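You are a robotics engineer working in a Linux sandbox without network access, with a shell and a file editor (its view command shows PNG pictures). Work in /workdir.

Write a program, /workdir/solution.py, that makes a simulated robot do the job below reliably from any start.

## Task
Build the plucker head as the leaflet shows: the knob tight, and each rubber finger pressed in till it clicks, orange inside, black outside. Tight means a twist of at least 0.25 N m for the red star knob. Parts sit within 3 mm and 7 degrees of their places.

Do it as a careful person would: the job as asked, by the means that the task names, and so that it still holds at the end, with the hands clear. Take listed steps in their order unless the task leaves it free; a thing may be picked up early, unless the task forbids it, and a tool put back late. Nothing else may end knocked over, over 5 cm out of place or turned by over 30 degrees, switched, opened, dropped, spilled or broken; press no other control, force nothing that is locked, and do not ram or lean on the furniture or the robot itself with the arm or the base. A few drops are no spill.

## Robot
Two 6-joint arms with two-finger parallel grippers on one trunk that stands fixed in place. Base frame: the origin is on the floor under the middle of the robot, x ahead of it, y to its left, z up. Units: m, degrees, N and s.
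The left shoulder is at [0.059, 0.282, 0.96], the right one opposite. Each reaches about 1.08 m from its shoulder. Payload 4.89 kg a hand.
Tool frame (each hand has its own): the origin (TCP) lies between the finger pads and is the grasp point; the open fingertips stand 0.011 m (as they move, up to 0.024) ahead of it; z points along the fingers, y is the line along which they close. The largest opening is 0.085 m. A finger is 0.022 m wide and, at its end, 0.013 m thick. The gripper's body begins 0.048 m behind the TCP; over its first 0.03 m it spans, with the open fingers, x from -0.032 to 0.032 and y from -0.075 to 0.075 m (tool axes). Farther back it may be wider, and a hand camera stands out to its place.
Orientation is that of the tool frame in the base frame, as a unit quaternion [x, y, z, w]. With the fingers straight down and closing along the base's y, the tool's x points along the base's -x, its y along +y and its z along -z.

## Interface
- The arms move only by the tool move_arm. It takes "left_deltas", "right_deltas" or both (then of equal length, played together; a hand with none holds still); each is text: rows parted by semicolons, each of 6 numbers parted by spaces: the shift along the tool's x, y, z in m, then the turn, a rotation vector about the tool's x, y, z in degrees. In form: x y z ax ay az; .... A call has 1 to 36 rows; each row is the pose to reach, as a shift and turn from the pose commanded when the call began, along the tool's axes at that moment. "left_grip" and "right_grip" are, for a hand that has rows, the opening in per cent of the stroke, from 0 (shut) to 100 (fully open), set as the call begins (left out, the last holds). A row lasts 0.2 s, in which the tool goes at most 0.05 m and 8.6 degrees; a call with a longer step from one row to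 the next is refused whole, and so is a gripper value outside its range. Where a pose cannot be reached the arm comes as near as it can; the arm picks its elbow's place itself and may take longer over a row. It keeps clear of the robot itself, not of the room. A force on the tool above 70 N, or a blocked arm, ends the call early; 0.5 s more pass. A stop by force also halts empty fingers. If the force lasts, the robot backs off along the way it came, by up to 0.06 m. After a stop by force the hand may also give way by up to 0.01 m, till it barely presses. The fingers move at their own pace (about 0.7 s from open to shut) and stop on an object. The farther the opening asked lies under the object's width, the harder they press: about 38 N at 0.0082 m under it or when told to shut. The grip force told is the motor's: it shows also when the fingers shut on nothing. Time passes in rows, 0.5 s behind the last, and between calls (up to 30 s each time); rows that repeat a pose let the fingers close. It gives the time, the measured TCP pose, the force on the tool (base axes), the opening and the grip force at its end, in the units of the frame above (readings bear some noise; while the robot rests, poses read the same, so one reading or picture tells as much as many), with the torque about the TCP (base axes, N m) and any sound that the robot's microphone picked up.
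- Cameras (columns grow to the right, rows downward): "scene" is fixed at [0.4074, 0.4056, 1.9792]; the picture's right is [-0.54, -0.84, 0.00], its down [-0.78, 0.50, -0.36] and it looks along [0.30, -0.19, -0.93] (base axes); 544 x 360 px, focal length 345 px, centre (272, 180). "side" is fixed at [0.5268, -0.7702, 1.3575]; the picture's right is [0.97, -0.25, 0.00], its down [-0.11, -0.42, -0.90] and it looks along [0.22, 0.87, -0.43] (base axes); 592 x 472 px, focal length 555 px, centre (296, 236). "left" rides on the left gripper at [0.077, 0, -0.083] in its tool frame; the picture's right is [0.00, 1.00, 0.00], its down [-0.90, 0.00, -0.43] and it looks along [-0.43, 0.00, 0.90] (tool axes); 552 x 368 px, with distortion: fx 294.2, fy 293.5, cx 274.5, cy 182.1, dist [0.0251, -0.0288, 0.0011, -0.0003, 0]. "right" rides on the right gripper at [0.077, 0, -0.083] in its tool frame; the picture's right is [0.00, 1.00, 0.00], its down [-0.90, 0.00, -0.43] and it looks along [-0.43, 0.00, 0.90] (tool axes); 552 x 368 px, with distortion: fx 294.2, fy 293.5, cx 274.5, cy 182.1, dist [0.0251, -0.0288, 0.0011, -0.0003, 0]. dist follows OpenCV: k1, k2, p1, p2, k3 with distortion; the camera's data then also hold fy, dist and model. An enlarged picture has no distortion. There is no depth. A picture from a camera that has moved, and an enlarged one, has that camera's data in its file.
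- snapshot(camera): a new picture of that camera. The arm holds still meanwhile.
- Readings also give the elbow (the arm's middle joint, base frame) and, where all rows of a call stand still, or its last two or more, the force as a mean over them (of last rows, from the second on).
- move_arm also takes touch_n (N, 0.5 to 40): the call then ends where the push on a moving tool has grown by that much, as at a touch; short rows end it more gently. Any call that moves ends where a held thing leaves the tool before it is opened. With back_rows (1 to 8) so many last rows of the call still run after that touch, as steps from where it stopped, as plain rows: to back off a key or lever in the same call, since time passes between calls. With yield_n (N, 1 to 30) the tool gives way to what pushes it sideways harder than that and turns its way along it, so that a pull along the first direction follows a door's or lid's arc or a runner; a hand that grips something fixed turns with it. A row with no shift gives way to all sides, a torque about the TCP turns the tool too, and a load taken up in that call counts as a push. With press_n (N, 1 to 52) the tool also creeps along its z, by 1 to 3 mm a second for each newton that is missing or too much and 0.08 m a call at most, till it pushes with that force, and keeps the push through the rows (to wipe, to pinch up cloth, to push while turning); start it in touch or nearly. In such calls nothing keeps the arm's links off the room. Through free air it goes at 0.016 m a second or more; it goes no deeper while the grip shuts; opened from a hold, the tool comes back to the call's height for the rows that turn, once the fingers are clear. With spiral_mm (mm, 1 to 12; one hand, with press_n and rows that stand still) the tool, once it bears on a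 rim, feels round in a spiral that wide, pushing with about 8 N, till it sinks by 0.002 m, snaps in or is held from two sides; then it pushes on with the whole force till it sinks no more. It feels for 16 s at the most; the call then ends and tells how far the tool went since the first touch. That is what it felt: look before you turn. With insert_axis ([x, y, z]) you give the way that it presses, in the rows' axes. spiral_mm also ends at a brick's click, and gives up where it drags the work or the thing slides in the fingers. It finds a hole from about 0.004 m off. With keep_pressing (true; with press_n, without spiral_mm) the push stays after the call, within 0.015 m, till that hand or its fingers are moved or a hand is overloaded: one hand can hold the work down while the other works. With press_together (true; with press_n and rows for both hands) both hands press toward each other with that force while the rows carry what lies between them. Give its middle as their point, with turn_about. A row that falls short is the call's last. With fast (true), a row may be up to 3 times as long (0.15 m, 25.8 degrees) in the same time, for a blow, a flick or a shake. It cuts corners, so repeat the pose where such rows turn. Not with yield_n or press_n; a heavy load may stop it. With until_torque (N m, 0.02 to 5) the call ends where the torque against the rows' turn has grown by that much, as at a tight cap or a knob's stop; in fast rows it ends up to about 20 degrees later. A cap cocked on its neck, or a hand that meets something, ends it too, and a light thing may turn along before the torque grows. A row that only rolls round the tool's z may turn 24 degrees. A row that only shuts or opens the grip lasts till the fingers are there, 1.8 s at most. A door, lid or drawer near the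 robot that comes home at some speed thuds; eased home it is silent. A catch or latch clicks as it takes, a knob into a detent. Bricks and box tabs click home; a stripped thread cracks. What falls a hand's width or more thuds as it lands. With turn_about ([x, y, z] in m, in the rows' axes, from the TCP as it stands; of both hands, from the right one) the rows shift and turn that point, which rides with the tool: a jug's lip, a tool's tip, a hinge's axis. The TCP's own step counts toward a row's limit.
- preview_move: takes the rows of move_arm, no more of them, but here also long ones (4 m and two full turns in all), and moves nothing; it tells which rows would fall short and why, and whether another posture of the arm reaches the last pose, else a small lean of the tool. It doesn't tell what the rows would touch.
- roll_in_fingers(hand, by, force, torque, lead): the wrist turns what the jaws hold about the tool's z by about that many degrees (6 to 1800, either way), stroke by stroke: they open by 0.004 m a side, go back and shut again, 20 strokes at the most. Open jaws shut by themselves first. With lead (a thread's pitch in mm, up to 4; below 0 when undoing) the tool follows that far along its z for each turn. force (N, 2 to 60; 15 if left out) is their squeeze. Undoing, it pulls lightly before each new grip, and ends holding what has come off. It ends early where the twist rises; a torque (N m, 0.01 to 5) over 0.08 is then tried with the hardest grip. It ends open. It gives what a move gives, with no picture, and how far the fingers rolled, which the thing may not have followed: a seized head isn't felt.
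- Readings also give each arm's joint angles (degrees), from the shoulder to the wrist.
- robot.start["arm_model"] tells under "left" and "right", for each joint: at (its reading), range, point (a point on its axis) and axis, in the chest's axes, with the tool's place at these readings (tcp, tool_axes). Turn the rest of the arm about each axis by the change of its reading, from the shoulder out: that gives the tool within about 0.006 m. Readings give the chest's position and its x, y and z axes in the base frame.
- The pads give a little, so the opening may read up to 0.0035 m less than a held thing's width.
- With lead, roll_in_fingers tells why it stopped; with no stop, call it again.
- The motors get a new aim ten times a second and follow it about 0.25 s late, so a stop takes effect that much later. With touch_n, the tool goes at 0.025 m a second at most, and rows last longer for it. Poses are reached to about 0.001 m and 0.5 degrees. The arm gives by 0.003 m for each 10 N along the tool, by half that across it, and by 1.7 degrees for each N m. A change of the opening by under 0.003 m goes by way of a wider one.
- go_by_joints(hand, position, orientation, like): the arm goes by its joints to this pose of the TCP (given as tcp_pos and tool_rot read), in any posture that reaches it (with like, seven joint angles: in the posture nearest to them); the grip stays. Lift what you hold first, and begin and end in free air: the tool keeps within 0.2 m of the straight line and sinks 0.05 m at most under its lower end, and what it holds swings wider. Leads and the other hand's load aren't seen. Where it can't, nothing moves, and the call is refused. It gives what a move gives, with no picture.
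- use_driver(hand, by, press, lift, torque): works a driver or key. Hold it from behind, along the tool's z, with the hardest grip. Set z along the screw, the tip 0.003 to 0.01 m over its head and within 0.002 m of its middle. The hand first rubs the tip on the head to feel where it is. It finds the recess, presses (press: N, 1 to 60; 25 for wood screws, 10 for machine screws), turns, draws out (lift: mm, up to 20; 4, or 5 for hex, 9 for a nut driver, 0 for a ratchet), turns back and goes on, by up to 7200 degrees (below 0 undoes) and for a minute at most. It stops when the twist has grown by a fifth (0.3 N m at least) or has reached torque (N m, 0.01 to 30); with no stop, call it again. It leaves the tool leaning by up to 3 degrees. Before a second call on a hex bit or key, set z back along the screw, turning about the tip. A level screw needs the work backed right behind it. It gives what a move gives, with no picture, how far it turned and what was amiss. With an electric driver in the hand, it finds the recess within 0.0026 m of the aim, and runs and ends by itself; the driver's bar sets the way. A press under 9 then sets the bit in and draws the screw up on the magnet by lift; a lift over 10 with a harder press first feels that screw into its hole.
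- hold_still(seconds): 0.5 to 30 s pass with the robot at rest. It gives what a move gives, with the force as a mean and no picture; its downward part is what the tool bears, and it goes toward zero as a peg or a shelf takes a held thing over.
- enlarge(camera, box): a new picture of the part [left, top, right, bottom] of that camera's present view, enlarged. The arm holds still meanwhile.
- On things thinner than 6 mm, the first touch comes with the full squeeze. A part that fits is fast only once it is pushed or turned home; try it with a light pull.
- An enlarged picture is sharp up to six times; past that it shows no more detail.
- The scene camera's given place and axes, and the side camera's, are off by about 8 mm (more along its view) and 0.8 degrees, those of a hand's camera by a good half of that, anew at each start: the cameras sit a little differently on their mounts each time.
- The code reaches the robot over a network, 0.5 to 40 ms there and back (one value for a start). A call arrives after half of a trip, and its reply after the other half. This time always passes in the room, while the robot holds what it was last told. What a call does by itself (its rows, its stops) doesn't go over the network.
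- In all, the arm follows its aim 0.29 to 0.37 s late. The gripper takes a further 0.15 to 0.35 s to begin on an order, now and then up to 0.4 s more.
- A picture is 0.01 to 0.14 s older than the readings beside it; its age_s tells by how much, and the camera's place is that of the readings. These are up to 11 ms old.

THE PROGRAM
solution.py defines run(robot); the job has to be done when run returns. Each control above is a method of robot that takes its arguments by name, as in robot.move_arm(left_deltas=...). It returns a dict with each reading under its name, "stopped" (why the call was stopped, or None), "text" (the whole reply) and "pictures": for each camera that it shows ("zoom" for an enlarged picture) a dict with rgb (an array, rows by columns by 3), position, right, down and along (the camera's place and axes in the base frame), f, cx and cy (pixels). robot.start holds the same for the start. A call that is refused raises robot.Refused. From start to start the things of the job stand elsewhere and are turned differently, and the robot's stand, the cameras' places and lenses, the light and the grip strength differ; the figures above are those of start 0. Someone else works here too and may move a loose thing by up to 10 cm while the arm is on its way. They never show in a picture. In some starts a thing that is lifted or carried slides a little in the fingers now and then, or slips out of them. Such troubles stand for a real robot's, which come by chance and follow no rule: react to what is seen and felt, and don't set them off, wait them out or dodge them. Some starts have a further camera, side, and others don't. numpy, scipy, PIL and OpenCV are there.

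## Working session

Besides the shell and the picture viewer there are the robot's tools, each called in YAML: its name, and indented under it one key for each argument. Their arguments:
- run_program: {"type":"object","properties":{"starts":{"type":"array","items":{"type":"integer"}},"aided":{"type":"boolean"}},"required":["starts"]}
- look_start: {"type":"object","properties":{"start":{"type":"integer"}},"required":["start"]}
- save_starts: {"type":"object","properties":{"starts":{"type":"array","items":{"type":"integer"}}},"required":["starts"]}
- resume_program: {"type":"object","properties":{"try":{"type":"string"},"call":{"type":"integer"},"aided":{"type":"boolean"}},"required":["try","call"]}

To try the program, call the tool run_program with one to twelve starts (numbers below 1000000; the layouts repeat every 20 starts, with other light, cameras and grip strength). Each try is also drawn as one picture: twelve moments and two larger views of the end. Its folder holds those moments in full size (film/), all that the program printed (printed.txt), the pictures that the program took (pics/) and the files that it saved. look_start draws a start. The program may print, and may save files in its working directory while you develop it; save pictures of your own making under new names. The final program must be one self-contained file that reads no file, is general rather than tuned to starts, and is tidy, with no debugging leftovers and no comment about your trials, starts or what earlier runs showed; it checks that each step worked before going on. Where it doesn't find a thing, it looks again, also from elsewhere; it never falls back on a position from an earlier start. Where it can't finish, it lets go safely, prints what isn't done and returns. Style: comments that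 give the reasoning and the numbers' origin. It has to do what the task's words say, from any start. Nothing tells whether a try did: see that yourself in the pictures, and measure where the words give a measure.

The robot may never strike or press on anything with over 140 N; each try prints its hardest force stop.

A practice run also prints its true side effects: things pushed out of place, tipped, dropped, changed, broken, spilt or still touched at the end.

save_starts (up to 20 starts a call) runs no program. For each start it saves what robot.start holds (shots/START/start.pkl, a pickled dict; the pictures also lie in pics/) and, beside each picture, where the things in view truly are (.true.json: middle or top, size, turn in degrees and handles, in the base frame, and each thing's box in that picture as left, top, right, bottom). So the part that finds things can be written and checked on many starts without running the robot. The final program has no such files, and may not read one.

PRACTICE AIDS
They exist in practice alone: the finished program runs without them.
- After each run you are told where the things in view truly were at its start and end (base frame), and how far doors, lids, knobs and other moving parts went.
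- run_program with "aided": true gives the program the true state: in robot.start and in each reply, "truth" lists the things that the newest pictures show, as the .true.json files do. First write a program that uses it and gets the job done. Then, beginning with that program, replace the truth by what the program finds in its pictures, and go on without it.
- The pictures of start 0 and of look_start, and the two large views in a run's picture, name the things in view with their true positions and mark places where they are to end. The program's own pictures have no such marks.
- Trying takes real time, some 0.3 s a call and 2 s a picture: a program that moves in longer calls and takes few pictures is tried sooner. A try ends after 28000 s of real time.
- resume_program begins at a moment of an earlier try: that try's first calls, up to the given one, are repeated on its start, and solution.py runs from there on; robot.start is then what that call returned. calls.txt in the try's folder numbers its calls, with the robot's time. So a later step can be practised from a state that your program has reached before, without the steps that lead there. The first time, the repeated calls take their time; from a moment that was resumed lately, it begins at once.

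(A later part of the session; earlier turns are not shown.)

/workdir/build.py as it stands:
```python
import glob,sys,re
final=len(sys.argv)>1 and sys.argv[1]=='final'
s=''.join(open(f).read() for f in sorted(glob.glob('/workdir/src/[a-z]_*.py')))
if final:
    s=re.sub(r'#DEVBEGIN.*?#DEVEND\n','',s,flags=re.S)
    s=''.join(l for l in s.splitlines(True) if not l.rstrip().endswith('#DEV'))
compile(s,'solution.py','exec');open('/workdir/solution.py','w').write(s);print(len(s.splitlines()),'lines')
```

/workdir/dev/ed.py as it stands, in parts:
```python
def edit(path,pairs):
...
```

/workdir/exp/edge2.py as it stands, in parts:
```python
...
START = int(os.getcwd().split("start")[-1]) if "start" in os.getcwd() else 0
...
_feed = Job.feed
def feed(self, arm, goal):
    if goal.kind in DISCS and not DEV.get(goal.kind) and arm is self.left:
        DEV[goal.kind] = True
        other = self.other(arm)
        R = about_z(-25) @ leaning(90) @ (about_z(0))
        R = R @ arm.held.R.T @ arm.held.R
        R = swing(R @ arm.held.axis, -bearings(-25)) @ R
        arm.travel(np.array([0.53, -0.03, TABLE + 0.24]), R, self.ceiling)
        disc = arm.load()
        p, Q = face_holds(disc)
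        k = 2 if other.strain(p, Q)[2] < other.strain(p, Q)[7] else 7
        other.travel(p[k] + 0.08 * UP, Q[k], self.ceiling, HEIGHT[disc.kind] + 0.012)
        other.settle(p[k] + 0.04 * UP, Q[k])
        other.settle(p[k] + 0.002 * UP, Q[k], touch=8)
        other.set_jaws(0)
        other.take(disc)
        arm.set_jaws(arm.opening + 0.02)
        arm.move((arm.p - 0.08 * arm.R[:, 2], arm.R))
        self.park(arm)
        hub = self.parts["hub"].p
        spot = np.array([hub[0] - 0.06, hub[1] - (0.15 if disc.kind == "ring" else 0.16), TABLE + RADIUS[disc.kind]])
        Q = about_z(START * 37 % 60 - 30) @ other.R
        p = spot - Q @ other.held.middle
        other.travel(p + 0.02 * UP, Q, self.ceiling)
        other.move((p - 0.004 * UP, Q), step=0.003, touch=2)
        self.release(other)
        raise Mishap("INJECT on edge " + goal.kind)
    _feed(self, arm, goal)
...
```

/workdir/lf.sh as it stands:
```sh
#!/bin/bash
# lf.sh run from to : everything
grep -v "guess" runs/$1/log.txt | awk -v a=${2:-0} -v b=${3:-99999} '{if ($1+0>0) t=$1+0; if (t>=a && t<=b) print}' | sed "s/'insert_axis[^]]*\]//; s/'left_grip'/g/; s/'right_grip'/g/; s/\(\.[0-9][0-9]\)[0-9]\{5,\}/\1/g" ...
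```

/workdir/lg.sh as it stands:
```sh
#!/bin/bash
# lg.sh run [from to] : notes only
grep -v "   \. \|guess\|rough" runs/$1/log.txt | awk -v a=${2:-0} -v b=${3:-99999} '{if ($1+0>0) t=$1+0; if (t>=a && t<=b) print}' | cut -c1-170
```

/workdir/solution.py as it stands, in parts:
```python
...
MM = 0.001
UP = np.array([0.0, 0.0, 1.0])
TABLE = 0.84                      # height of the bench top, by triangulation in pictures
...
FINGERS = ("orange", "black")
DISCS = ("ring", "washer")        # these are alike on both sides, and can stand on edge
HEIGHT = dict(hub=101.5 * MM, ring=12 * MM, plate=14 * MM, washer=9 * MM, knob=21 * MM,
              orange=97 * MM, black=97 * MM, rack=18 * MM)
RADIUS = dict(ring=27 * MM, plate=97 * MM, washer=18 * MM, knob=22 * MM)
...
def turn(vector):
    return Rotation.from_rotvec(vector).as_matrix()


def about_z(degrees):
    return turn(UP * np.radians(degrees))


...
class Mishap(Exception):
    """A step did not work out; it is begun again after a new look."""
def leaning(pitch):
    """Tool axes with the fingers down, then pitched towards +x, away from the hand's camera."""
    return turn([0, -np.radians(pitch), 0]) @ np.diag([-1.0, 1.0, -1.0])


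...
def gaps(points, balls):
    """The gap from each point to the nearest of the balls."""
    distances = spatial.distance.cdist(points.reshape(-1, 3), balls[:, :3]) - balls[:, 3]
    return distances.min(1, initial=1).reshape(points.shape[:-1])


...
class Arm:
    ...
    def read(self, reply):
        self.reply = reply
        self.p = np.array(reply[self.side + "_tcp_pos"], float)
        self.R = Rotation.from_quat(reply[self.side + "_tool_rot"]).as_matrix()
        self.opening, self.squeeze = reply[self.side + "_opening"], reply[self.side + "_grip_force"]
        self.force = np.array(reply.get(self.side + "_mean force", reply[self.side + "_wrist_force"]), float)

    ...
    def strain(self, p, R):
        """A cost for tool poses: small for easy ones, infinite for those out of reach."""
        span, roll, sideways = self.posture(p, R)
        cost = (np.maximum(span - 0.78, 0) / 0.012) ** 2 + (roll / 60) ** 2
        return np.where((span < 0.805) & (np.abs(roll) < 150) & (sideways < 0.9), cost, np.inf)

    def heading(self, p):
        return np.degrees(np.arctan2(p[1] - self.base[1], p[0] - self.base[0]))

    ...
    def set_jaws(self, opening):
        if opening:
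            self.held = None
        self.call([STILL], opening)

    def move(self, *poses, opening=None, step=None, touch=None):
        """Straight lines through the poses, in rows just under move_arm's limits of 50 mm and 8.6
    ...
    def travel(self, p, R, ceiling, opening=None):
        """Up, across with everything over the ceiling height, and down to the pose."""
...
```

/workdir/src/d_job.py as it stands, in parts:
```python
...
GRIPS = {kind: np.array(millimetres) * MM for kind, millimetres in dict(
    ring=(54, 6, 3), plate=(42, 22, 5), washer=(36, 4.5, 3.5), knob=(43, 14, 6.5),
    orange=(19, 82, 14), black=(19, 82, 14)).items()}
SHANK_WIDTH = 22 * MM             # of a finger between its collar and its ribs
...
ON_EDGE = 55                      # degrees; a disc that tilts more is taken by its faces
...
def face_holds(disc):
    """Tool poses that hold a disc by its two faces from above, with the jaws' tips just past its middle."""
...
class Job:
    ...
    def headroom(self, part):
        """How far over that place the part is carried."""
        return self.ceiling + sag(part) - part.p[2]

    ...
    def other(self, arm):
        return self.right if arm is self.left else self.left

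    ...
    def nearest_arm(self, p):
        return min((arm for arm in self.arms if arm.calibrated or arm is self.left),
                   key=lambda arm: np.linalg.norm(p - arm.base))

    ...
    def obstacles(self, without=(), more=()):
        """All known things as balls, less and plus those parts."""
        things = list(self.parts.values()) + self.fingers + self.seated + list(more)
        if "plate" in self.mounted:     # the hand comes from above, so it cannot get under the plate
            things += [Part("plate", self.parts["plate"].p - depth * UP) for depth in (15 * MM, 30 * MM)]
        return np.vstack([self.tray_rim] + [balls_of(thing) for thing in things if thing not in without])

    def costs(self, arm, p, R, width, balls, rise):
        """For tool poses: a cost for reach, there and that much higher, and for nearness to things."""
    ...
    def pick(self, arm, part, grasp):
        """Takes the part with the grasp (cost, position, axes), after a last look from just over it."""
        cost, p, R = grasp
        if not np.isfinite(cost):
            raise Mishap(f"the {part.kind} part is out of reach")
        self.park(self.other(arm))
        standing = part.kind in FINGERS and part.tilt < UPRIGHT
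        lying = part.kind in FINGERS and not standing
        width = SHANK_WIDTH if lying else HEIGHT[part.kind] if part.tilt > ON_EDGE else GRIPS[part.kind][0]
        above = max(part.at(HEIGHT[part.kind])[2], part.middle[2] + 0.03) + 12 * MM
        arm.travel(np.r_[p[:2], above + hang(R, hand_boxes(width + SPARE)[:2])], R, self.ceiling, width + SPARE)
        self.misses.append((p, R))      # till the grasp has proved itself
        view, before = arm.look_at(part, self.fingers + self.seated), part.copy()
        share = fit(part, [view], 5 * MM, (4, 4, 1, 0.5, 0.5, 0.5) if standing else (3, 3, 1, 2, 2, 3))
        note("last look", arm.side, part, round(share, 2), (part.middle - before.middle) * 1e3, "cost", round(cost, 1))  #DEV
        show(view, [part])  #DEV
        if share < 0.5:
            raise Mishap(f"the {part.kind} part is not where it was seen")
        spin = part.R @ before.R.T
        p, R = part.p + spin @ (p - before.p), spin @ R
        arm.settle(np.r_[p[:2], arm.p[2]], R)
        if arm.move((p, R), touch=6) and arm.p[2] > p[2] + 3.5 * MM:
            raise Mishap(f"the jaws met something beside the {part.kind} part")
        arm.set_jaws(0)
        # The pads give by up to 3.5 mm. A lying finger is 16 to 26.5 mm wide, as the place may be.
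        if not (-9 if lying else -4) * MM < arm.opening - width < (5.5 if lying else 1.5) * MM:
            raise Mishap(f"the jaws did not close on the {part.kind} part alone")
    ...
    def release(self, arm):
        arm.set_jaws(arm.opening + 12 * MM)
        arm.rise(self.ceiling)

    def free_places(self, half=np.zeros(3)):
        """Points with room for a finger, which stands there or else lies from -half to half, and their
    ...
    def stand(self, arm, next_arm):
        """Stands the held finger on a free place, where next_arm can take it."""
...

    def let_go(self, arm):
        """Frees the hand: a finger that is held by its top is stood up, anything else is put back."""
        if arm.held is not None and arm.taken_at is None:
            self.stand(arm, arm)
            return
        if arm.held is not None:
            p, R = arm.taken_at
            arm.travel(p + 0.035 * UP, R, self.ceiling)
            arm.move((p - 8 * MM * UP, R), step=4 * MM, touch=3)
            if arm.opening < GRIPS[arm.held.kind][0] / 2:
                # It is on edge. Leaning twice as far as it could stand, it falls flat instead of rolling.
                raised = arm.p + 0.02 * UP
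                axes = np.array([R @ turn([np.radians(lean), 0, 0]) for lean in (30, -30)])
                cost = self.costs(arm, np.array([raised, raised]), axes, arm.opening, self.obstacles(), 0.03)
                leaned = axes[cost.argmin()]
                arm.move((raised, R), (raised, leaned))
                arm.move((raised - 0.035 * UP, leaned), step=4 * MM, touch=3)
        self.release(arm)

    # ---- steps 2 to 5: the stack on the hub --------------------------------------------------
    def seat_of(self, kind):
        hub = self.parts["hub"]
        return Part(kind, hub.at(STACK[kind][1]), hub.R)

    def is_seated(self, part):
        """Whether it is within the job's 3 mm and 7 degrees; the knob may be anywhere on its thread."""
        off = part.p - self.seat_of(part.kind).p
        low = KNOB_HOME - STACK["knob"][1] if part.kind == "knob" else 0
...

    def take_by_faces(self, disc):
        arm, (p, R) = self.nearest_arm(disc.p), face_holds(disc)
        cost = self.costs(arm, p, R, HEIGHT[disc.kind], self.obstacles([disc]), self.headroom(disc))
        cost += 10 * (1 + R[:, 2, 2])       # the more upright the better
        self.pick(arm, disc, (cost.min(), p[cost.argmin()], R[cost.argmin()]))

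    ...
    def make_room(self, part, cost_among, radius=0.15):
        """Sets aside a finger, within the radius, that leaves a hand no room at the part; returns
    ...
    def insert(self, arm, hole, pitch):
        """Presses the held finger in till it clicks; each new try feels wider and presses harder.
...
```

```bash
cd /workdir && ./lg.sh 060_start355 90 2400 | grep -v "^ *\(black\|orange\)\|inspect plate\|inspect knob\|rack rack\|tray \[\|head moved\|^ *[0-9.]* \[\|fingers $\|inspect hub" | head -150
```

```text
  90.2 lifted [ 0.16  0.1  -0.09]
  91.7 lifted [ 0.13 -0.25  0.01]
  91.7 inward 10 28 [17.95 19.   20.6 ]
  94.6 in hand ring as is 0.75 opening 53.60
 125.4 MISHAP INJECT on edge ring
 162.9 inspect ring [1006.1 -261.9  922. ] tilt 17.6 yaw 2.1 0.19
 171.6 inspect ring [728.9 -63.7 866.2] tilt 89.8 yaw -179.8 0.71
 177.3 inspect washer [676.5 384.7 839.7] tilt 1.2 yaw -0.1 0.87
 198.8 last look left ring [727.9 -63.5 866.3] tilt 88.8 yaw 179.7 0.86 [-1.05  0.28  0.22] cost 74.10
 202.2 MISHAP the jaws met something beside the ring part
 242.1 inspect ring [728.3 -63.2 867.1] tilt 90.0 yaw -179.7 0.71
 247.8 inspect washer [676.1 384.7 840.5] tilt 1.0 yaw -0.1 0.86
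 286.4 last look left ring [728.2 -63.  867.2] tilt 89.2 yaw 179.9 0.84 [-0.09  0.23  0.25] cost 82.10
 289.8 MISHAP the jaws met something beside the ring part
 329.8 inspect ring [728.5 -63.3 866.5] tilt 89.8 yaw -179.8 0.72
 335.3 inspect washer [676.8 384.9 839.8] tilt 1.4 yaw -0.0 0.86
 373.9 last look left ring [728.3 -63.2 866.7] tilt 88.9 yaw 179.8 0.84 [-0.23  0.11  0.25] cost 90.10
 377.3 MISHAP the jaws met something beside the ring part
 414.5 inspect ring [728.7 -63.2 866.5] tilt 89.9 yaw -179.8 0.71
 420.1 inspect washer [676.3 384.7 840. ] tilt 1.1 yaw -0.1 0.86
 441.2 last look left ring [727.8 -63.2 866.6] tilt 89.1 yaw 179.5 0.84 [-0.9   0.06  0.2 ] cost 95.70
 448.7 lifted [-0.09  0.14  0.01]
 450.1 lifted [0.01 0.2  0.02]
 450.1 inward 0 31 [-6.75 -4.96 -0.28]
 451.6 in hand ring as is 0.00 opening 11.70
 451.6      taken 0.00 0.64 [-0.12 -0.58 -1.29] [-2.66 -6.17 -7.97]
 451.6 MISHAP the ring stood on edge, and is laid flat
 497.3 inspect ring [723.2 -62.5 866.9] tilt 90.2 yaw 12.5 0.72
 502.9 inspect washer [676.  385.  840.3] tilt 1.4 yaw 0.2 0.86
 537.2 last look left ring [722.6 -61.7 867. ] tilt 90.9 yaw 11.7 0.80 [-0.63  0.72  0.04] cost 82.50
 543.8 lifted [ 0.2  -0.01  0.02]
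 545.2 lifted [ 0.02  0.01 -0.22]
 545.2 inward 0 31 [1.45 2.24 1.85]
 546.7 in hand ring as is 0.00 opening 11.40
 546.7      taken 0.00 0.68 [0.2  1.82 1.49] [-2.8  -2.08 -6.18]
 546.7 MISHAP the ring stood on edge, and is laid flat
 592.1 inspect ring [739.6 -57.9 867.3] tilt 90.5 yaw 24.6 0.79
 597.7 inspect washer [675.9 384.5 840.9] tilt 0.9 yaw -0.1 0.89
 636.2 last look left ring [738.1 -58.1 867.6] tilt 91.4 yaw 23.3 0.82 [-1.49 -0.33  0.21] cost 2.10
 642.6 lifted [-0.21 -0.11  0.01]
 644.0 lifted [-0.07 -0.07  0.11]
 644.0 inward 14 31 [15.69 19.13 23.  ]
 647.1 in hand ring as is 0.00 opening 11.70
 647.1      taken 0.00 0.63 [-0.14  2.65  1.7 ] [-2.78 -0.83 -5.45]
 647.1 MISHAP the ring stood on edge, and is laid flat
 689.9 inspect ring [782.8 -20.2 851.9] tilt 24.3 yaw 99.7 0.96
 695.3 inspect washer [676.2 384.6 840.2] tilt 1.1 yaw -0.0 0.86
 734.5 last look left ring [783.2 -20.2 851.7] tilt 25.3 yaw 98.4 0.88 [ 0.46  0.08 -0.25] cost 1.80
 743.0 lifted [-0.08  0.3  -0.06]
 744.4 lifted [-0.08  0.11 -0.13]
 744.4 inward 3 31 [13.29 10.75  6.56]
 747.0 in hand ring as is 0.77 opening 52.80
 747.0 delivery left ring [784.2 103.8 875.5] tilt 0.1 yaw -117.7 cost 0.00 spin 22
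 750.1 in hand ring as is 0.63 opening 52.80
 750.1      taken 0.00 0.89 [ 0.25 -0.99 -1.04] [-0.64 -0.24  0.11]
 757.8 fed ring [784.4 103.1 875.1] tilt 0.3 yaw -74.8 [ 0.17 -0.64 -0.38]
 764.0 inspect ring [784.3 103.3 875.9] tilt 0.8 yaw -74.8 0.82
 768.0 last look left plate [881.5 374.  844. ] tilt 0.2 yaw 20.3 0.97 [ 0.21 -0.54 -0.  ] cost 0.00
 774.4 lifted [-0.35  0.03 -3.05]
 775.8 lifted [-0.15 -0.17 -3.5 ]
 777.2 in hand plate as is 0.92 opening 41.40
 777.2 delivery left plate [784.3 103.8 888.5] tilt 0.1 yaw -117.7 cost 0.20 spin 1
 780.6 in hand plate as is 0.58 opening 41.40
 780.6      taken 0.00 0.90 [-0.3  -1.1  -0.02] [-0.08 -0.13  0.16]
 790.5 fed plate [784.1 104.1 888.4] tilt 0.2 yaw -27.8 [-0.18  0.36 -0.08]
 801.2 last look left washer [676.3 384.3 840.3] tilt 0.5 yaw -0.0 0.88 [ 0.08 -0.3   0.15] cost 0.20
 808.2 lifted [-0.15  0.05 -0.75]
 809.6 lifted [ 0.27 -0.14 -0.61]
 809.6 inward 31 31 [14.8  13.04 12.34]
 813.6 in hand washer as is 0.69 opening 36.00
 813.6      taken 0.00 0.88 [-0.21 -0.99  0.02] [ 0.32  0.91 -0.23]
 843.2 MISHAP INJECT on edge washer
 881.6 inspect washer [719.6 -52.6 858.4] tilt 92.0 yaw -0.6 0.82
 918.8 last look left washer [718.9 -52.5 858.6] tilt 93.1 yaw -2.5 0.74 [-0.68 -0.01  0.15] cost 25.70
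 926.2 lifted [-0.16 -0.12 -0.74]
 927.6 lifted [-0.26  0.15 -0.54]
 927.6 inward 7 31 [23.67 28.58 27.71]
 930.4 in hand washer as is 0.38 opening 8.90
 930.4      taken 0.00 0.50 [-0.24  0.35 -0.27] [1.13 0.2  1.21]
 930.4      taken 0.00 0.71 [-0.69  1.77  0.96] [2.41 2.79 3.29]
 930.4 MISHAP the washer stood on edge, and is laid flat
 967.6 inspect washer [892.7 614.9 923.5] tilt 11.5 yaw 0.0 0.00
 972.4 inspect washer [991.6 633.8 860.4] tilt 8.0 yaw -1.1 0.14
 976.9 inspect washer [958.5 626.7 877.4] tilt 7.6 yaw -0.3 0.02
 981.6 inspect washer [919.6 620.1 906.3] tilt 9.0 yaw 0.2 0.00
 986.3 inspect washer [890.6 614.5 924.8] tilt 11.6 yaw -0.8 0.00
1008.5 inspect washer [744.6 -19.7 858.6] tilt 92.1 yaw 4.4 0.84
1048.5 last look left washer [743.9 -19.7 858.9] tilt 93.7 yaw 3.1 0.62 [-0.77 -0.04  0.17] cost 4.30
1054.8 lifted [ 0.16 -0.07 -0.59]
1056.2 lifted [-0.02  0.16 -0.57]
1056.2 inward 2 31 [11.85  8.59  5.22]
1058.8 in hand washer as is 0.38 opening 8.70
1058.8      taken 0.00 0.69 [-0.47  1.27  2.78] [1.64 0.52 0.38]
1058.8 MISHAP the washer stood on edge, and is laid flat
1095.1 inspect washer [839.4 -41.7 858.8] tilt 24.7 yaw -55.4 0.33
1117.1 inspect washer [ 741.3 -445.9  849.3] tilt 82.6 yaw 177.3 0.11
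1121.6 inspect washer [ 713.1 -331.3  856.7] tilt 96.5 yaw 3.9 0.01
1125.7 inspect washer [ 691.5 -343.6  865.7] tilt 70.5 yaw 68.3 0.31
1136.7 inspect washer [ 652.1 -268.7  936.5] tilt 91.4 yaw 41.5 0.15
1140.7 inspect washer [ 636.2 -199.1  928.3] tilt 105.4 yaw 13.7 0.14
1146.0 inspect washer [907.5 -52.3 928.5] tilt 101.7 yaw 109.4 0.23
1183.0 inspect washer [1021.4  638.3  845.2] tilt 11.5 yaw 0.0 0.22
1212.7 inspect washer [769.9 -10.4 858.6] tilt 88.0 yaw -175.8 0.78
1252.2 last look left washer [769.7 -10.3 858.6] tilt 86.4 yaw -177.0 0.34 [-0.21  0.17  0.09] cost 49.40
1252.2 MISHAP the washer part is not where it was seen
1296.1 inspect washer [ 708.9 -314.8  859.7] tilt 103.7 yaw 5.0 0.02
1300.2 inspect washer [ 689.  -345.3  863.3] tilt 110.7 yaw 2.9 0.32
1317.9 inspect washer [ 655.9 -282.6  943.8] tilt 103.3 yaw 15.9 0.17
1322.4 inspect washer [ 640.2 -206.7  932.1] tilt 77.1 yaw 52.2 0.18
1359.0 inspect washer [896.5 621.2 922. ] tilt 12.0 yaw 0.1 0.00
1365.8 inspect washer [893.7 620.7 923.8] tilt 12.3 yaw 0.6 0.00
1393.4 inspect washer [770.4 -10.4 858. ] tilt 87.9 yaw -175.8 0.78
1432.8 last look left washer [769.6 -10.8 858. ] tilt 86.4 yaw -177.1 0.34 [-0.77 -0.29  0.11] cost 56.10
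1432.8 MISHAP the washer part is not where it was seen
1477.1 inspect washer [ 733.2 -408.   862.1] tilt 68.5 yaw 179.3 0.33
1481.4 inspect washer [ 715.6 -386.2  857.6] tilt 75.4 yaw 175.4 0.19
1498.3 inspect washer [ 678.6 -325.3  919.2] tilt 85.0 yaw 44.1 0.24
1502.8 inspect washer [ 639.  -192.7  930.6] tilt 107.1 yaw 5.7 0.14
1541.2 inspect washer [897.9 600.5 923.1] tilt 10.6 yaw -0.1 0.00
1547.0 inspect washer [991.7 633.5 861.2] tilt 12.5 yaw 0.1 0.14
1552.0 inspect washer [958.3 628.3 881.8] tilt 6.1 yaw -0.3 0.00
1556.9 inspect washer [918.8 620.1 907.6] tilt 8.4 yaw 0.1 0.00
1561.8 inspect washer [895.1 600.2 924.9] tilt 10.8 yaw -0.2 0.00
1586.3 inspect washer [1014.5  608.5  847.2] tilt 64.7 yaw 10.1 0.42
1593.1 inspect washer [761.8 -11.5 858. ] tilt 92.2 yaw 4.2 0.76
1632.4 last look left washer [760.8 -11.4 858.2] tilt 93.7 yaw 2.6 0.35 [-0.92  0.03  0.08] cost 64.00
1632.4 MISHAP the washer part is not where it was seen
1676.3 inspect washer [ 687.9 -346.2  860.8] tilt 110.2 yaw -7.2 0.33
1680.5 inspect washer [ 683.8 -283.1  866.9] tilt 109.8 yaw 2.7 0.18
1684.9 inspect washer [ 673.3 -257.2  860.9] tilt 61.3 yaw 62.2 0.34
1701.0 inspect washer [ 651.5 -269.6  935.5] tilt 93.6 yaw 42.9 0.15
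1705.2 inspect washer [ 664.8 -299.   935.2] tilt 100.6 yaw 13.3 0.21
1709.5 inspect washer [ 641.6 -208.4  929.8] tilt 81.2 yaw 52.2 0.15
1746.0 inspect washer [1027.6  607.5  847.2] tilt 5.2 yaw -0.7 0.23
1773.8 inspect washer [1013.3  609.   848.6] tilt 64.3 yaw 7.9 0.41
1780.5 inspect washer [761.5 -10.7 858.5] tilt 91.9 yaw 4.1 0.75
1819.6 last look left washer [760.6 -10.9 858.7] tilt 93.5 yaw 2.8 0.34 [-0.92 -0.31  0.12] cost 73.20
1819.6 MISHAP the washer part is not where it was seen
1862.8 inspect washer [ 701.2 -312.3  863. ] tilt 103.1 yaw 18.1 0.06
1866.8 inspect washer [ 688.2 -346.8  860.2] tilt 110.9 yaw -7.4 0.33
1880.4 inspect washer [ 670.9 -242.   927.9] tilt 75.2 yaw -161.1 0.40
1884.7 inspect washer [ 637.1 -204.3  932.1] tilt 109.2 yaw 20.7 0.12
1920.9 inspect washer [1025.2  607.7  846.7] tilt 10.9 yaw -0.2 0.26
1925.6 inspect washer [895.2 620.8 923.4] tilt 11.0 yaw -0.1 0.00
1932.4 inspect washer [892.  620.2 925.5] tilt 11.3 yaw 0.0 0.00
1959.9 inspect washer [761.5 -11.  858.1] tilt 92.1 yaw 4.2 0.78
1999.4 last look left washer [760.5 -11.4 858.4] tilt 93.8 yaw 2.8 0.34 [-0.91 -0.49  0.16] cost 80.40
1999.4 MISHAP the washer part is not where it was seen
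2040.5 inspect washer [ 697.5 -292.6  856.1] tilt 63.7 yaw -171.4 0.32
2048.0 inspect washer [1007.6  633.9  850.1] tilt 64.2 yaw 11.2 0.42
```

```bash
cd /workdir && cp -r src src_v10 && python3 - <<'EOF'
import sys
sys.path.insert(0,'dev')
from ed import edit
edit('src/d_job.py',[
('''        lying = part.kind in FINGERS and not standing
        width = SHANK_WIDTH if lying else HEIGHT[part.kind] if part.tilt > ON_EDGE else GRIPS[part.kind][0]
''','''        lying = part.kind in FINGERS and not standing
        on_edge = part.kind in DISCS and part.tilt > ON_EDGE
        width = SHANK_WIDTH if lying else HEIGHT[part.kind] if on_edge else GRIPS[part.kind][0]
'''),
('''        if share < 0.5:
            raise Mishap(f"the {part.kind} part is not where it was seen")
''','''        if share < (0.25 if on_edge else 0.5):          # seen edge on, half of a disc's outline is hidden
            raise Mishap(f"the {part.kind} part is not where it was seen")
'''),
(('''    def let_go(self, arm):''','''    # ---- steps 2 to 5'''),
'''    def lay_flat(self, arm):
        """Lets go of a disc that is held on edge on the bench. Leaning twice as far as it could stand,
        it falls flat instead of rolling away."""
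        raised, R = arm.p + 0.02 * UP, arm.R
        axes = np.array([R @ turn([np.radians(lean), 0, 0]) for lean in (30, -30)])
        cost = self.costs(arm, np.array([raised, raised]), axes, arm.opening, self.obstacles(), 0.03)
        leaned = axes[cost.argmin()]
        arm.move((raised, R), (raised, leaned))
        arm.move((raised - 0.035 * UP, leaned), step=4 * MM, touch=3)
        arm.set_jaws(arm.opening + 12 * MM)
        # Out along the jaws: going straight up, the lower one would stand it up again.
        arm.move((arm.p - 0.06 * leaned[:, 2], leaned), step=10 * MM)

    def let_go(self, arm):
        """Frees the hand: a finger that is held by its top is stood up, anything else is put back."""
        if arm.held is not None and arm.taken_at is None:
            self.stand(arm, arm)
            return
        if arm.held is not None:
            p, R = arm.taken_at
            arm.travel(p + 0.035 * UP, R, self.ceiling)
            arm.move((p - 8 * MM * UP, R), step=4 * MM, touch=3)
            if arm.opening < GRIPS[arm.held.kind][0] / 2:
                self.lay_flat(arm)
        self.release(arm)

'''),
(('''    def take_by_faces(self, disc):''','''    def feed(self, arm, goal):'''),
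'''    def face_grasp(self, arm, disc, balls):
        p, R = face_holds(disc)
        cost = self.costs(arm, p, R, HEIGHT[disc.kind], balls, self.headroom(disc))
        cost += 10 * (1 + R[:, 2, 2])       # the more upright the better
        return cost.min(), p[cost.argmin()], R[cost.argmin()]

    def take_by_faces(self, disc):
        arm = self.nearest_arm(disc.p)
        self.make_room(disc, lambda balls: self.face_grasp(arm, disc, balls)[0])
        self.pick(arm, disc, self.face_grasp(arm, disc, self.obstacles([disc])))

'''),
])
EOF
cat dev/ed.py; grep -n "def lay_flat" -A32 src/d_job.py | head -60
python3 - <<'EOF'
s=open('/workdir/exp/edge2.py').read()
a=s.index("        hub = self.parts"); b=s.index("        other.travel(p + 0.02")
s=s[:a]+'''        hub, mid = self.parts["hub"].p, self.tray_rim[:, :3].mean(0)
        if disc.kind == "washer":
            spot = np.array([mid[0] - (0.09 if START % 2 else 0.125), mid[1] - 0.07, TABLE + 0.004 + RADIUS[disc.kind]])
        else:
            options = [q for q in self.free_places()[0] if 0.1 < q[1] < 0.26 and q[0] < 0.72]
            spot = max(options, key=lambda q: gaps(q + 0.03 * UP, self.obstacles())) + RADIUS["ring"] * UP
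        Qs = [about_z(other.heading(spot)) @ leaning(40) @ about_z(r) for r in (0, 180)]
        Q = min(Qs, key=lambda Q: other.strain(spot, Q))
        p = spot - Q @ other.held.middle
'''+s[b:]
open('/workdir/exp/edge2.py','w').write(s)
EOF
python3 build.py && cat exp/edge2.py >> solution.py
```

```text
def edit(path,pairs):
    s=open(path).read()
    for a,b in pairs:
        if isinstance(a,tuple):
            i=s.index(a[0]);j=s.index(a[1],i);s=s[:i]+b+s[j:]
        else:
            assert s.count(a)==1,(s.count(a),a);s=s.replace(a,b)
    open(path,'w').write(s)
579:    def lay_flat(self, arm):
580-        """Lets go of a disc that is held on edge on the bench. Leaning twice as far as it could stand,
581-        it falls flat instead of rolling away."""
582-        raised, R = arm.p + 0.02 * UP, arm.R
583-        axes = np.array([R @ turn([np.radians(lean), 0, 0]) for lean in (30, -30)])
584-        cost = self.costs(arm, np.array([raised, raised]), axes, arm.opening, self.obstacles(), 0.03)
585-        leaned = axes[cost.argmin()]
586-        arm.move((raised, R), (raised, leaned))
587-        arm.move((raised - 0.035 * UP, leaned), step=4 * MM, touch=3)
588-        arm.set_jaws(arm.opening + 12 * MM)
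589-        # Out along the jaws: going straight up, the lower one would stand it up again.
590-        arm.move((arm.p - 0.06 * leaned[:, 2], leaned), step=10 * MM)
591-
592-    def let_go(self, arm):
593-        """Frees the hand: a finger that is held by its top is stood up, anything else is put back."""
594-        if arm.held is not None and arm.taken_at is None:
595-            self.stand(arm, arm)
596-            return
597-        if arm.held is not None:
598-            p, R = arm.taken_at
599-            arm.travel(p + 0.035 * UP, R, self.ceiling)
600-            arm.move((p - 8 * MM * UP, R), step=4 * MM, touch=3)
601-            if arm.opening < GRIPS[arm.held.kind][0] / 2:
602-                self.lay_flat(arm)
603-        self.release(arm)
604-
605-    # ---- steps 2 to 5: the stack on the hub --------------------------------------------------
606-    def seat_of(self, kind):
607-        hub = self.parts["hub"]
608-        return Part(kind, hub.at(STACK[kind][1]), hub.R)
609-
610-    def is_seated(self, part):
611-        """Whether it is within the job's 3 mm and 7 degrees; the knob may be anywhere on its thread."""
1830 lines
```

run_program:
  starts: [341,355,358]
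  aided: true

```text
start 341: the program ran to its end; ended at 593 s after 331 calls; force stops 0; side effects: none; picture: runs/061_start341/film.png
truly, at the start (base frame, m): plucker hub middle [0.73, 0.073, 0.891], turned -93.0 degrees; blue seal ring middle [0.687, 0.46, 0.85], turned -90.0 degrees; white finger plate middle [0.832, 0.375, 0.859], turned -70.0 degrees; brass washer middle [0.628, 0.368, 0.844], turned -127.0 degrees; red star knob middle [0.653, 0.226, 0.853], turned -38.0 degrees; black rubber finger middle [0.858, -0.017, 0.888], turned 137.0 degrees; black rubber finger middle [0.637, -0.243, 0.888], turned -113.0 degrees; black rubber finger middle [0.642, -0.347, 0.888], turned -161.0 degrees; black rubber finger middle [0.785, -0.369, 0.888], turned -24.0 degrees; black rubber finger middle [0.762, -0.31, 0.894], turned -90.0 degrees; black rubber finger middle [0.632, -0.079, 0.888], turned 79.0 degrees; black rubber finger middle [0.824, -0.19, 0.894], turned -90.0 degrees; black rubber finger middle [0.709, -0.076, 0.888], turned 6.0 degrees; orange rubber finger middle [0.835, -0.386, 0.888], turned -86.0 degrees; orange rubber finger middle [0.772, -0.075, 0.888], turned -137.0 degrees; orange rubber finger middle [0.762, -0.25, 0.894], turned -90.0 degrees
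truly, at the end (base frame, m): plucker hub middle [0.73, 0.073, 0.891], turned -93.0 degrees; blue seal ring middle [0.73, 0.073, 0.882], turned -118.0 degrees; white finger plate middle [0.73, 0.074, 0.904], turned -93.0 degrees; brass washer middle [0.73, 0.073, 0.923], turned -80.0 degrees; red star knob middle [0.653, 0.226, 0.853], turned -38.0 degrees; black rubber finger middle [0.858, -0.017, 0.888], turned 137.0 degrees; black rubber finger middle [0.637, -0.243, 0.888], turned -113.0 degrees; black rubber finger middle [0.642, -0.347, 0.888], turned -161.0 degrees; black rubber finger middle [0.785, -0.369, 0.888], turned -24.0 degrees; black rubber finger middle [0.762, -0.31, 0.894], turned -90.0 degrees; black rubber finger middle [0.632, -0.079, 0.888], turned 79.0 degrees; black rubber finger middle [0.824, -0.19, 0.894], turned -90.0 degrees; black rubber finger middle [0.709, -0.076, 0.888], turned 6.0 degrees; orange rubber finger middle [0.835, -0.386, 0.888], turned -86.0 degrees; orange rubber finger middle [0.772, -0.075, 0.888], turned -137.0 degrees; orange rubber finger middle [0.762, -0.25, 0.894], turned -90.0 degrees
INJECT on edge ring
the ring sits askew in the jaws
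INJECT on edge washer
the washer sits askew in the jaws
The plucker head is built.

start 355: the program ran to its end; ended at 531 s after 294 calls; force stops 0; side effects: none; picture: runs/061_start355/film.png
truly, at the start (base frame, m): plucker hub middle [0.784, 0.104, 0.891], turned -118.0 degrees; blue seal ring middle [0.737, 0.46, 0.85], turned -90.0 degrees; white finger plate middle [0.882, 0.375, 0.859], turned -70.0 degrees; brass washer middle [0.677, 0.385, 0.844], turned -30.0 degrees; red star knob middle [0.737, 0.293, 0.854], turned -90.0 degrees; black rubber finger middle [0.75, -0.13, 0.894], turned -90.0 degrees; black rubber finger middle [0.678, -0.093, 0.888], turned 83.0 degrees; black rubber finger middle [0.692, -0.194, 0.888], turned -144.0 degrees; black rubber finger middle [0.759, -0.061, 0.888], turned -75.0 degrees; black rubber finger middle [0.897, -0.423, 0.851], turned 156.0 degrees; black rubber finger middle [0.874, -0.13, 0.894], turned -90.0 degrees; black rubber finger middle [0.827, -0.426, 0.851], turned -4.0 degrees; black rubber finger middle [0.75, -0.389, 0.888], turned 109.0 degrees; orange rubber finger middle [0.693, -0.343, 0.888], turned 2.0 degrees; orange rubber finger middle [0.895, -0.049, 0.888], turned -146.0 degrees; orange rubber finger middle [0.674, -0.253, 0.888], turned 67.0 degrees
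truly, at the end (base frame, m): plucker hub middle [0.784, 0.104, 0.891], turned -118.0 degrees; blue seal ring middle [0.785, 0.105, 0.882], turned -74.0 degrees; white finger plate middle [0.785, 0.104, 0.904], turned -118.0 degrees; brass washer middle [0.785, 0.105, 0.923], turned 107.0 degrees; red star knob middle [0.739, 0.297, 0.854], turned -89.0 degrees; black rubber finger middle [0.75, -0.13, 0.894], turned -90.0 degrees; black rubber finger middle [0.678, -0.093, 0.888], turned 83.0 degrees; black rubber finger middle [0.692, -0.194, 0.888], turned -144.0 degrees; black rubber finger middle [0.759, -0.061, 0.888], turned -75.0 degrees; black rubber finger middle [0.897, -0.423, 0.851], turned 156.0 degrees; black rubber finger middle [0.874, -0.13, 0.894], turned -90.0 degrees; black rubber finger middle [0.827, -0.426, 0.851], turned -4.0 degrees; black rubber finger middle [0.75, -0.389, 0.888], turned 109.0 degrees; orange rubber finger middle [0.693, -0.343, 0.888], turned 2.0 degrees; orange rubber finger middle [0.895, -0.049, 0.888], turned -146.0 degrees; orange rubber finger middle [0.674, -0.253, 0.888], turned 67.0 degrees
INJECT on edge ring
the ring stood on edge, and is laid flat
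INJECT on edge washer
The plucker head is built.

start 358: the program ran to its end; ended at 639 s after 354 calls; force stops 0; side effects: plucker black6 on the floor; picture: runs/061_start358/film.png
truly, at the start (base frame, m): plucker hub middle [0.747, 0.07, 0.891], turned -90.0 degrees; blue seal ring middle [0.687, 0.46, 0.85], turned -90.0 degrees; white finger plate middle [0.832, 0.375, 0.859], turned -70.0 degrees; brass washer middle [0.627, 0.363, 0.844], turned 37.0 degrees; red star knob middle [0.728, 0.198, 0.85], turned -86.0 degrees; black rubber finger middle [0.638, -0.045, 0.888], turned 132.0 degrees; black rubber finger middle [0.63, -0.255, 0.888], turned 86.0 degrees; black rubber finger middle [0.873, -0.038, 0.851], turned 144.0 degrees; black rubber finger middle [0.763, -0.072, 0.888], turned -133.0 degrees; black rubber finger middle [0.629, -0.142, 0.888], turned 117.0 degrees; black rubber finger middle [0.629, 0.125, 0.888], turned -117.0 degrees; black rubber finger middle [0.829, -0.204, 0.894], turned -102.0 degrees; black rubber finger middle [0.757, -0.373, 0.888], turned 47.0 degrees; orange rubber finger middle [0.825, -0.044, 0.889], turned 44.0 degrees; orange rubber finger middle [0.849, -0.398, 0.888], turned 72.0 degrees; orange rubber finger middle [0.707, -0.364, 0.888], turned 2.0 degrees
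truly, at the end (base frame, m): plucker hub middle [0.747, 0.07, 0.891], turned -90.0 degrees; blue seal ring middle [0.746, 0.07, 0.882], turned 101.0 degrees; white finger plate middle [0.748, 0.07, 0.904], turned -90.0 degrees; brass washer middle [0.748, 0.07, 0.923], turned 134.0 degrees; red star knob middle [0.728, 0.198, 0.85], turned -86.0 degrees; black rubber finger middle [0.638, -0.045, 0.888], turned 132.0 degrees; black rubber finger middle [0.63, -0.255, 0.888], turned 86.0 degrees; black rubber finger middle [0.873, -0.038, 0.851], turned 144.0 degrees; black rubber finger middle [0.763, -0.072, 0.888], turned -133.0 degrees; black rubber finger middle [0.629, -0.142, 0.888], turned 117.0 degrees; black rubber finger middle [0.532, 0.753, 0.011], turned -77.0 degrees; black rubber finger middle [0.829, -0.204, 0.894], turned -102.0 degrees; black rubber finger middle [0.757, -0.373, 0.888], turned 47.0 degrees; orange rubber finger middle [0.825, -0.044, 0.889], turned 44.0 degrees; orange rubber finger middle [0.849, -0.398, 0.888], turned 72.0 degrees; orange rubber finger middle [0.707, -0.364, 0.888], turned 2.0 degrees
INJECT on edge ring
the ring sits askew in the jaws
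INJECT on edge washer
the washer sits askew in the jaws
The plucker head is built.
```

```bash
cd /workdir && ./lg.sh 061_start358 50 330 | grep -v "inspect plate\|inspect knob\|rack rack\|tray \[\|head moved\|^ *[0-9.]* \[\|inspect hub" | head -90; ./lf.sh 061_start358 100 128 150
```

```text
  50.5 inspect washer [626.9 363.8 839.9] tilt 0.8 yaw 0.0 0.86
  55.2 fingers 
      black [839.  -68.2 850.9] tilt 93.3 yaw 42.5 0.93 
      black [639.6 -43.9 838. ] tilt 0.6 yaw 0.0 0.92 
      black [763.9 -70.5 837.8] tilt 0.4 yaw 0.0 0.90 
      black [ 629.9 -140.7  837.7] tilt 1.3 yaw 0.0 0.86 
      black [ 831.2 -202.4  844.6] tilt 0.9 yaw 0.0 0.81 
      black [629.8 126.2 838. ] tilt 0.3 yaw -0.0 0.78 
      orange [825.8 -42.8 838.7] tilt 0.8 yaw 0.0 0.76 
      black [618.1 391.6 854.8] tilt 34.0 yaw 116.8 0.54
  77.6 last look left ring [686.7 460.3 843.1] tilt 1.1 yaw 0.0 0.93 [-0.34 -0.75 -0.35] cost 8.60
  85.9 lifted [-0.39 -1.13  1.54]
  87.4 lifted [-0.07 -0.19  0.2 ]
  87.4 inward 10 28 [17.68 19.92 22.37]
  90.4 in hand ring as is 0.89 opening 52.00
 122.4 MISHAP INJECT on edge ring
 171.8 inspect ring [662.4 197.7 867. ] tilt 89.8 yaw 136.0 0.67
 177.0 inspect washer [626.8 363.6 840.1] tilt 0.9 yaw 0.0 0.86
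 181.8 fingers 
      black [639.6 -43.8 838.6] tilt 0.7 yaw -0.0 0.92 
      black [764.  -70.3 838.3] tilt 0.5 yaw 0.0 0.89 
      black [ 630.1 -140.8  837.5] tilt 1.5 yaw 0.0 0.84 
      orange [825.7 -42.5 838.9] tilt 0.5 yaw 0.0 0.80 
      black [ 830.9 -202.2  844.7] tilt 0.6 yaw 0.0 0.73 
      black [825.2 -62.5 866.5] tilt 102.6 yaw 33.6 0.70 
      black [973.3 123.3 887. ] tilt 57.5 yaw 162.9 0.47 
      black [879.9 661.3 910.7] tilt 134.9 yaw 7.3 0.46
 214.9 last look left ring [663.4 196.5 867.7] tilt 92.2 yaw 134.9 0.78 [ 1.02 -1.1   0.39] cost 0.80
 221.5 lifted [ 0.01 -0.02 -0.2 ]
 223.0 lifted [-0.23  0.34  0.01]
 223.0 inward 30 31 [35.29 33.02 29.97]
 227.1 in hand ring as is 0.00 opening 12.00
 227.1 MISHAP the ring sits askew in the jaws
 276.6 inspect ring [721.7 332.5 843.9] tilt 1.0 yaw -0.0 0.96
 281.6 inspect washer [626.8 363.6 839.8] tilt 0.9 yaw -0.2 0.84
 286.3 fingers 
      black [839.2 -68.6 850.8] tilt 93.5 yaw 42.2 0.91 
      black [765.1 -71.7 835.4] tilt 0.9 yaw -0.0 0.89 
      black [ 630.4 -139.9  839.4] tilt 1.4 yaw 0.0 0.85 
      black [638.9 -42.7 839.4] tilt 1.2 yaw 0.0 0.78 
      orange [826.9 -43.2 837.2] tilt 0.5 yaw -0.0 0.76 
      black [ 832.9 -206.1  852.8] tilt 32.3 yaw 126.6 0.69 
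      orange [ 844.2 -382.4  853.3] tilt 95.4 yaw -63.9 0.66 
      black [606.5 254.1 885.3] tilt 97.8 yaw 83.2 0.47 
      black [ 883.4 -100.1  889.1] tilt 123.7 yaw -51.2 0.46
 313.3 last look left ring [722.1 332.3 843.7] tilt 1.4 yaw -0.0 0.93 [ 0.49 -0.14 -0.2 ] cost 0.00
 321.4 lifted [ 0.16 -0.06 -0.16]
 322.8 lifted [-0.35  0.06 -0.24]
 322.8 inward 2 18 [9.37 6.79 5.01]
 325.4 in hand ring as is 0.86 opening 53.50
 325.4 delivery left ring [747.1  70.6 875. ] tilt 0.2 yaw -89.5 cost 0.00 spin 22
 327.8 in hand ring as is 0.68 opening 53.50
 327.8      taken 0.00 0.83 [-0.23  0.02 -1.03] [-0.   -0.69  0.01]
 102.0    . r n=6 {'touch_n': 8} p=[ 548.5  -35.8 1101.6] F=[ 0.4  0.8 -0.3] T=[-0.01, -0.03, 0.0] o=24.7  
 103.1    . r n=2 {'touch_n': 8} p=[ 550.2  -38.1 1101.1] F=[ 0.2 -0.9  0.2] T=[0.01, 0.01, 0.01] o=24.7  
 104.5    . r n=1 {g: 0.0} p=[ 550.1  -38.  1101.1] F=[-1.   0.4 -0.1] T=[0.01, -0.05, -0.02] o=11.6  
 106.0    . l n=1 {g: 84.70} p=[ 531.4  -29.3 1079.2] F=[ 0.3 -0.   0. ] T=[0.02, 0.0, 0.02] o=72.6  
 107.3    . l n=3  p=[ 458.2    6.9 1080. ] F=[-0.3 -0.4 -0.3] T=[0.04, 0.01, -0.02] o=72.6  
 108.4    . l n=2  p=[ 456.2    5.2 1116.6] F=[-0.1 -0.3  0.8] T=[0.0, -0.01, 0.0] o=72.6  
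 111.9    . l n=14  p=[ 451.4  554.8 1149.5] F=[0.3 0.8 0. ] T=[0.0, 0.01, 0.01] o=72.6  
 113.0    . l n=2  p=[ 449.7  547.6 1150.4] F=[-0.4  0.2 -0.3] T=[0.01, -0.04, -0.02] o=72.6  
 115.5    . r n=8  p=[ 634.   176.8 1009.2] F=[ 0.4 -0.2  0.8] T=[-0.03, 0.02, 0.02] o=11.6  
 117.0    . r n=4  p=[636.9 183.  905.4] F=[ 0.9  0.2 -0.8] T=[0.03, 0.05, -0.02] o=11.6  
 119.4    . r n=10 {'touch_n': 2} p=[638.8 180.7 883.8] F=[ 0.5 -0.5  0.7] T=[0.03, 0.02, 0.02] o=11.6 stopped in row 9 (right hand): the force on the
 120.9    . r n=1 {g: 27.76} p=[638.7 180.7 883.8] F=[-0.   0.   0.2] T=[-0.01, -0.03, 0.01] o=24.1  ['heard: thud, thud, thud']
 122.4    . r n=4  p=[635.6 178.9 990.4] F=[ 0.4  0.4 -0.5] T=[0.02, 0.0, 0.02] o=24.1  ['heard: thud']
 122.4 MISHAP INJECT on edge ring
 123.8    . l n=1 {g: 99.52} p=[ 449.8  547.7 1150.3] F=[ 0.  -0.   0.1] T=[0.01, -0.03, 0.05] o=85.3  
 125.1    . r n=1 {g: 42.47} p=[635.6 179.  990.1] F=[ 0.1 -0.1  0.2] T=[0.01, -0.03, 0.04] o=36.1  
```

```bash
cd /workdir && python3 build.py final && python3 dev/lint.py; awk 'length>120 {print FILENAME": "FNR": "length}' solution.py; cp solution.py final_v10.py; tail -15 solution.py; python3 -m pyflakes solution.py 2>/dev/null
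```

```text
1765 lines
unused def run
no doc __init__ 12
no doc __init__ 10
no doc __init__ 9
            for step in (self.let_go, self.park):
                try:
                    step(arm)
                except Mishap as mishap:
                    print(mishap)


def run(robot):
    job = Job(robot)
    try:
        job.build()
        print("The plucker head is built.")
    except Mishap as mishap:
        print(f"{mishap}. Not done: {', '.join(job.left_to_do())}")
    job.withdraw()
```

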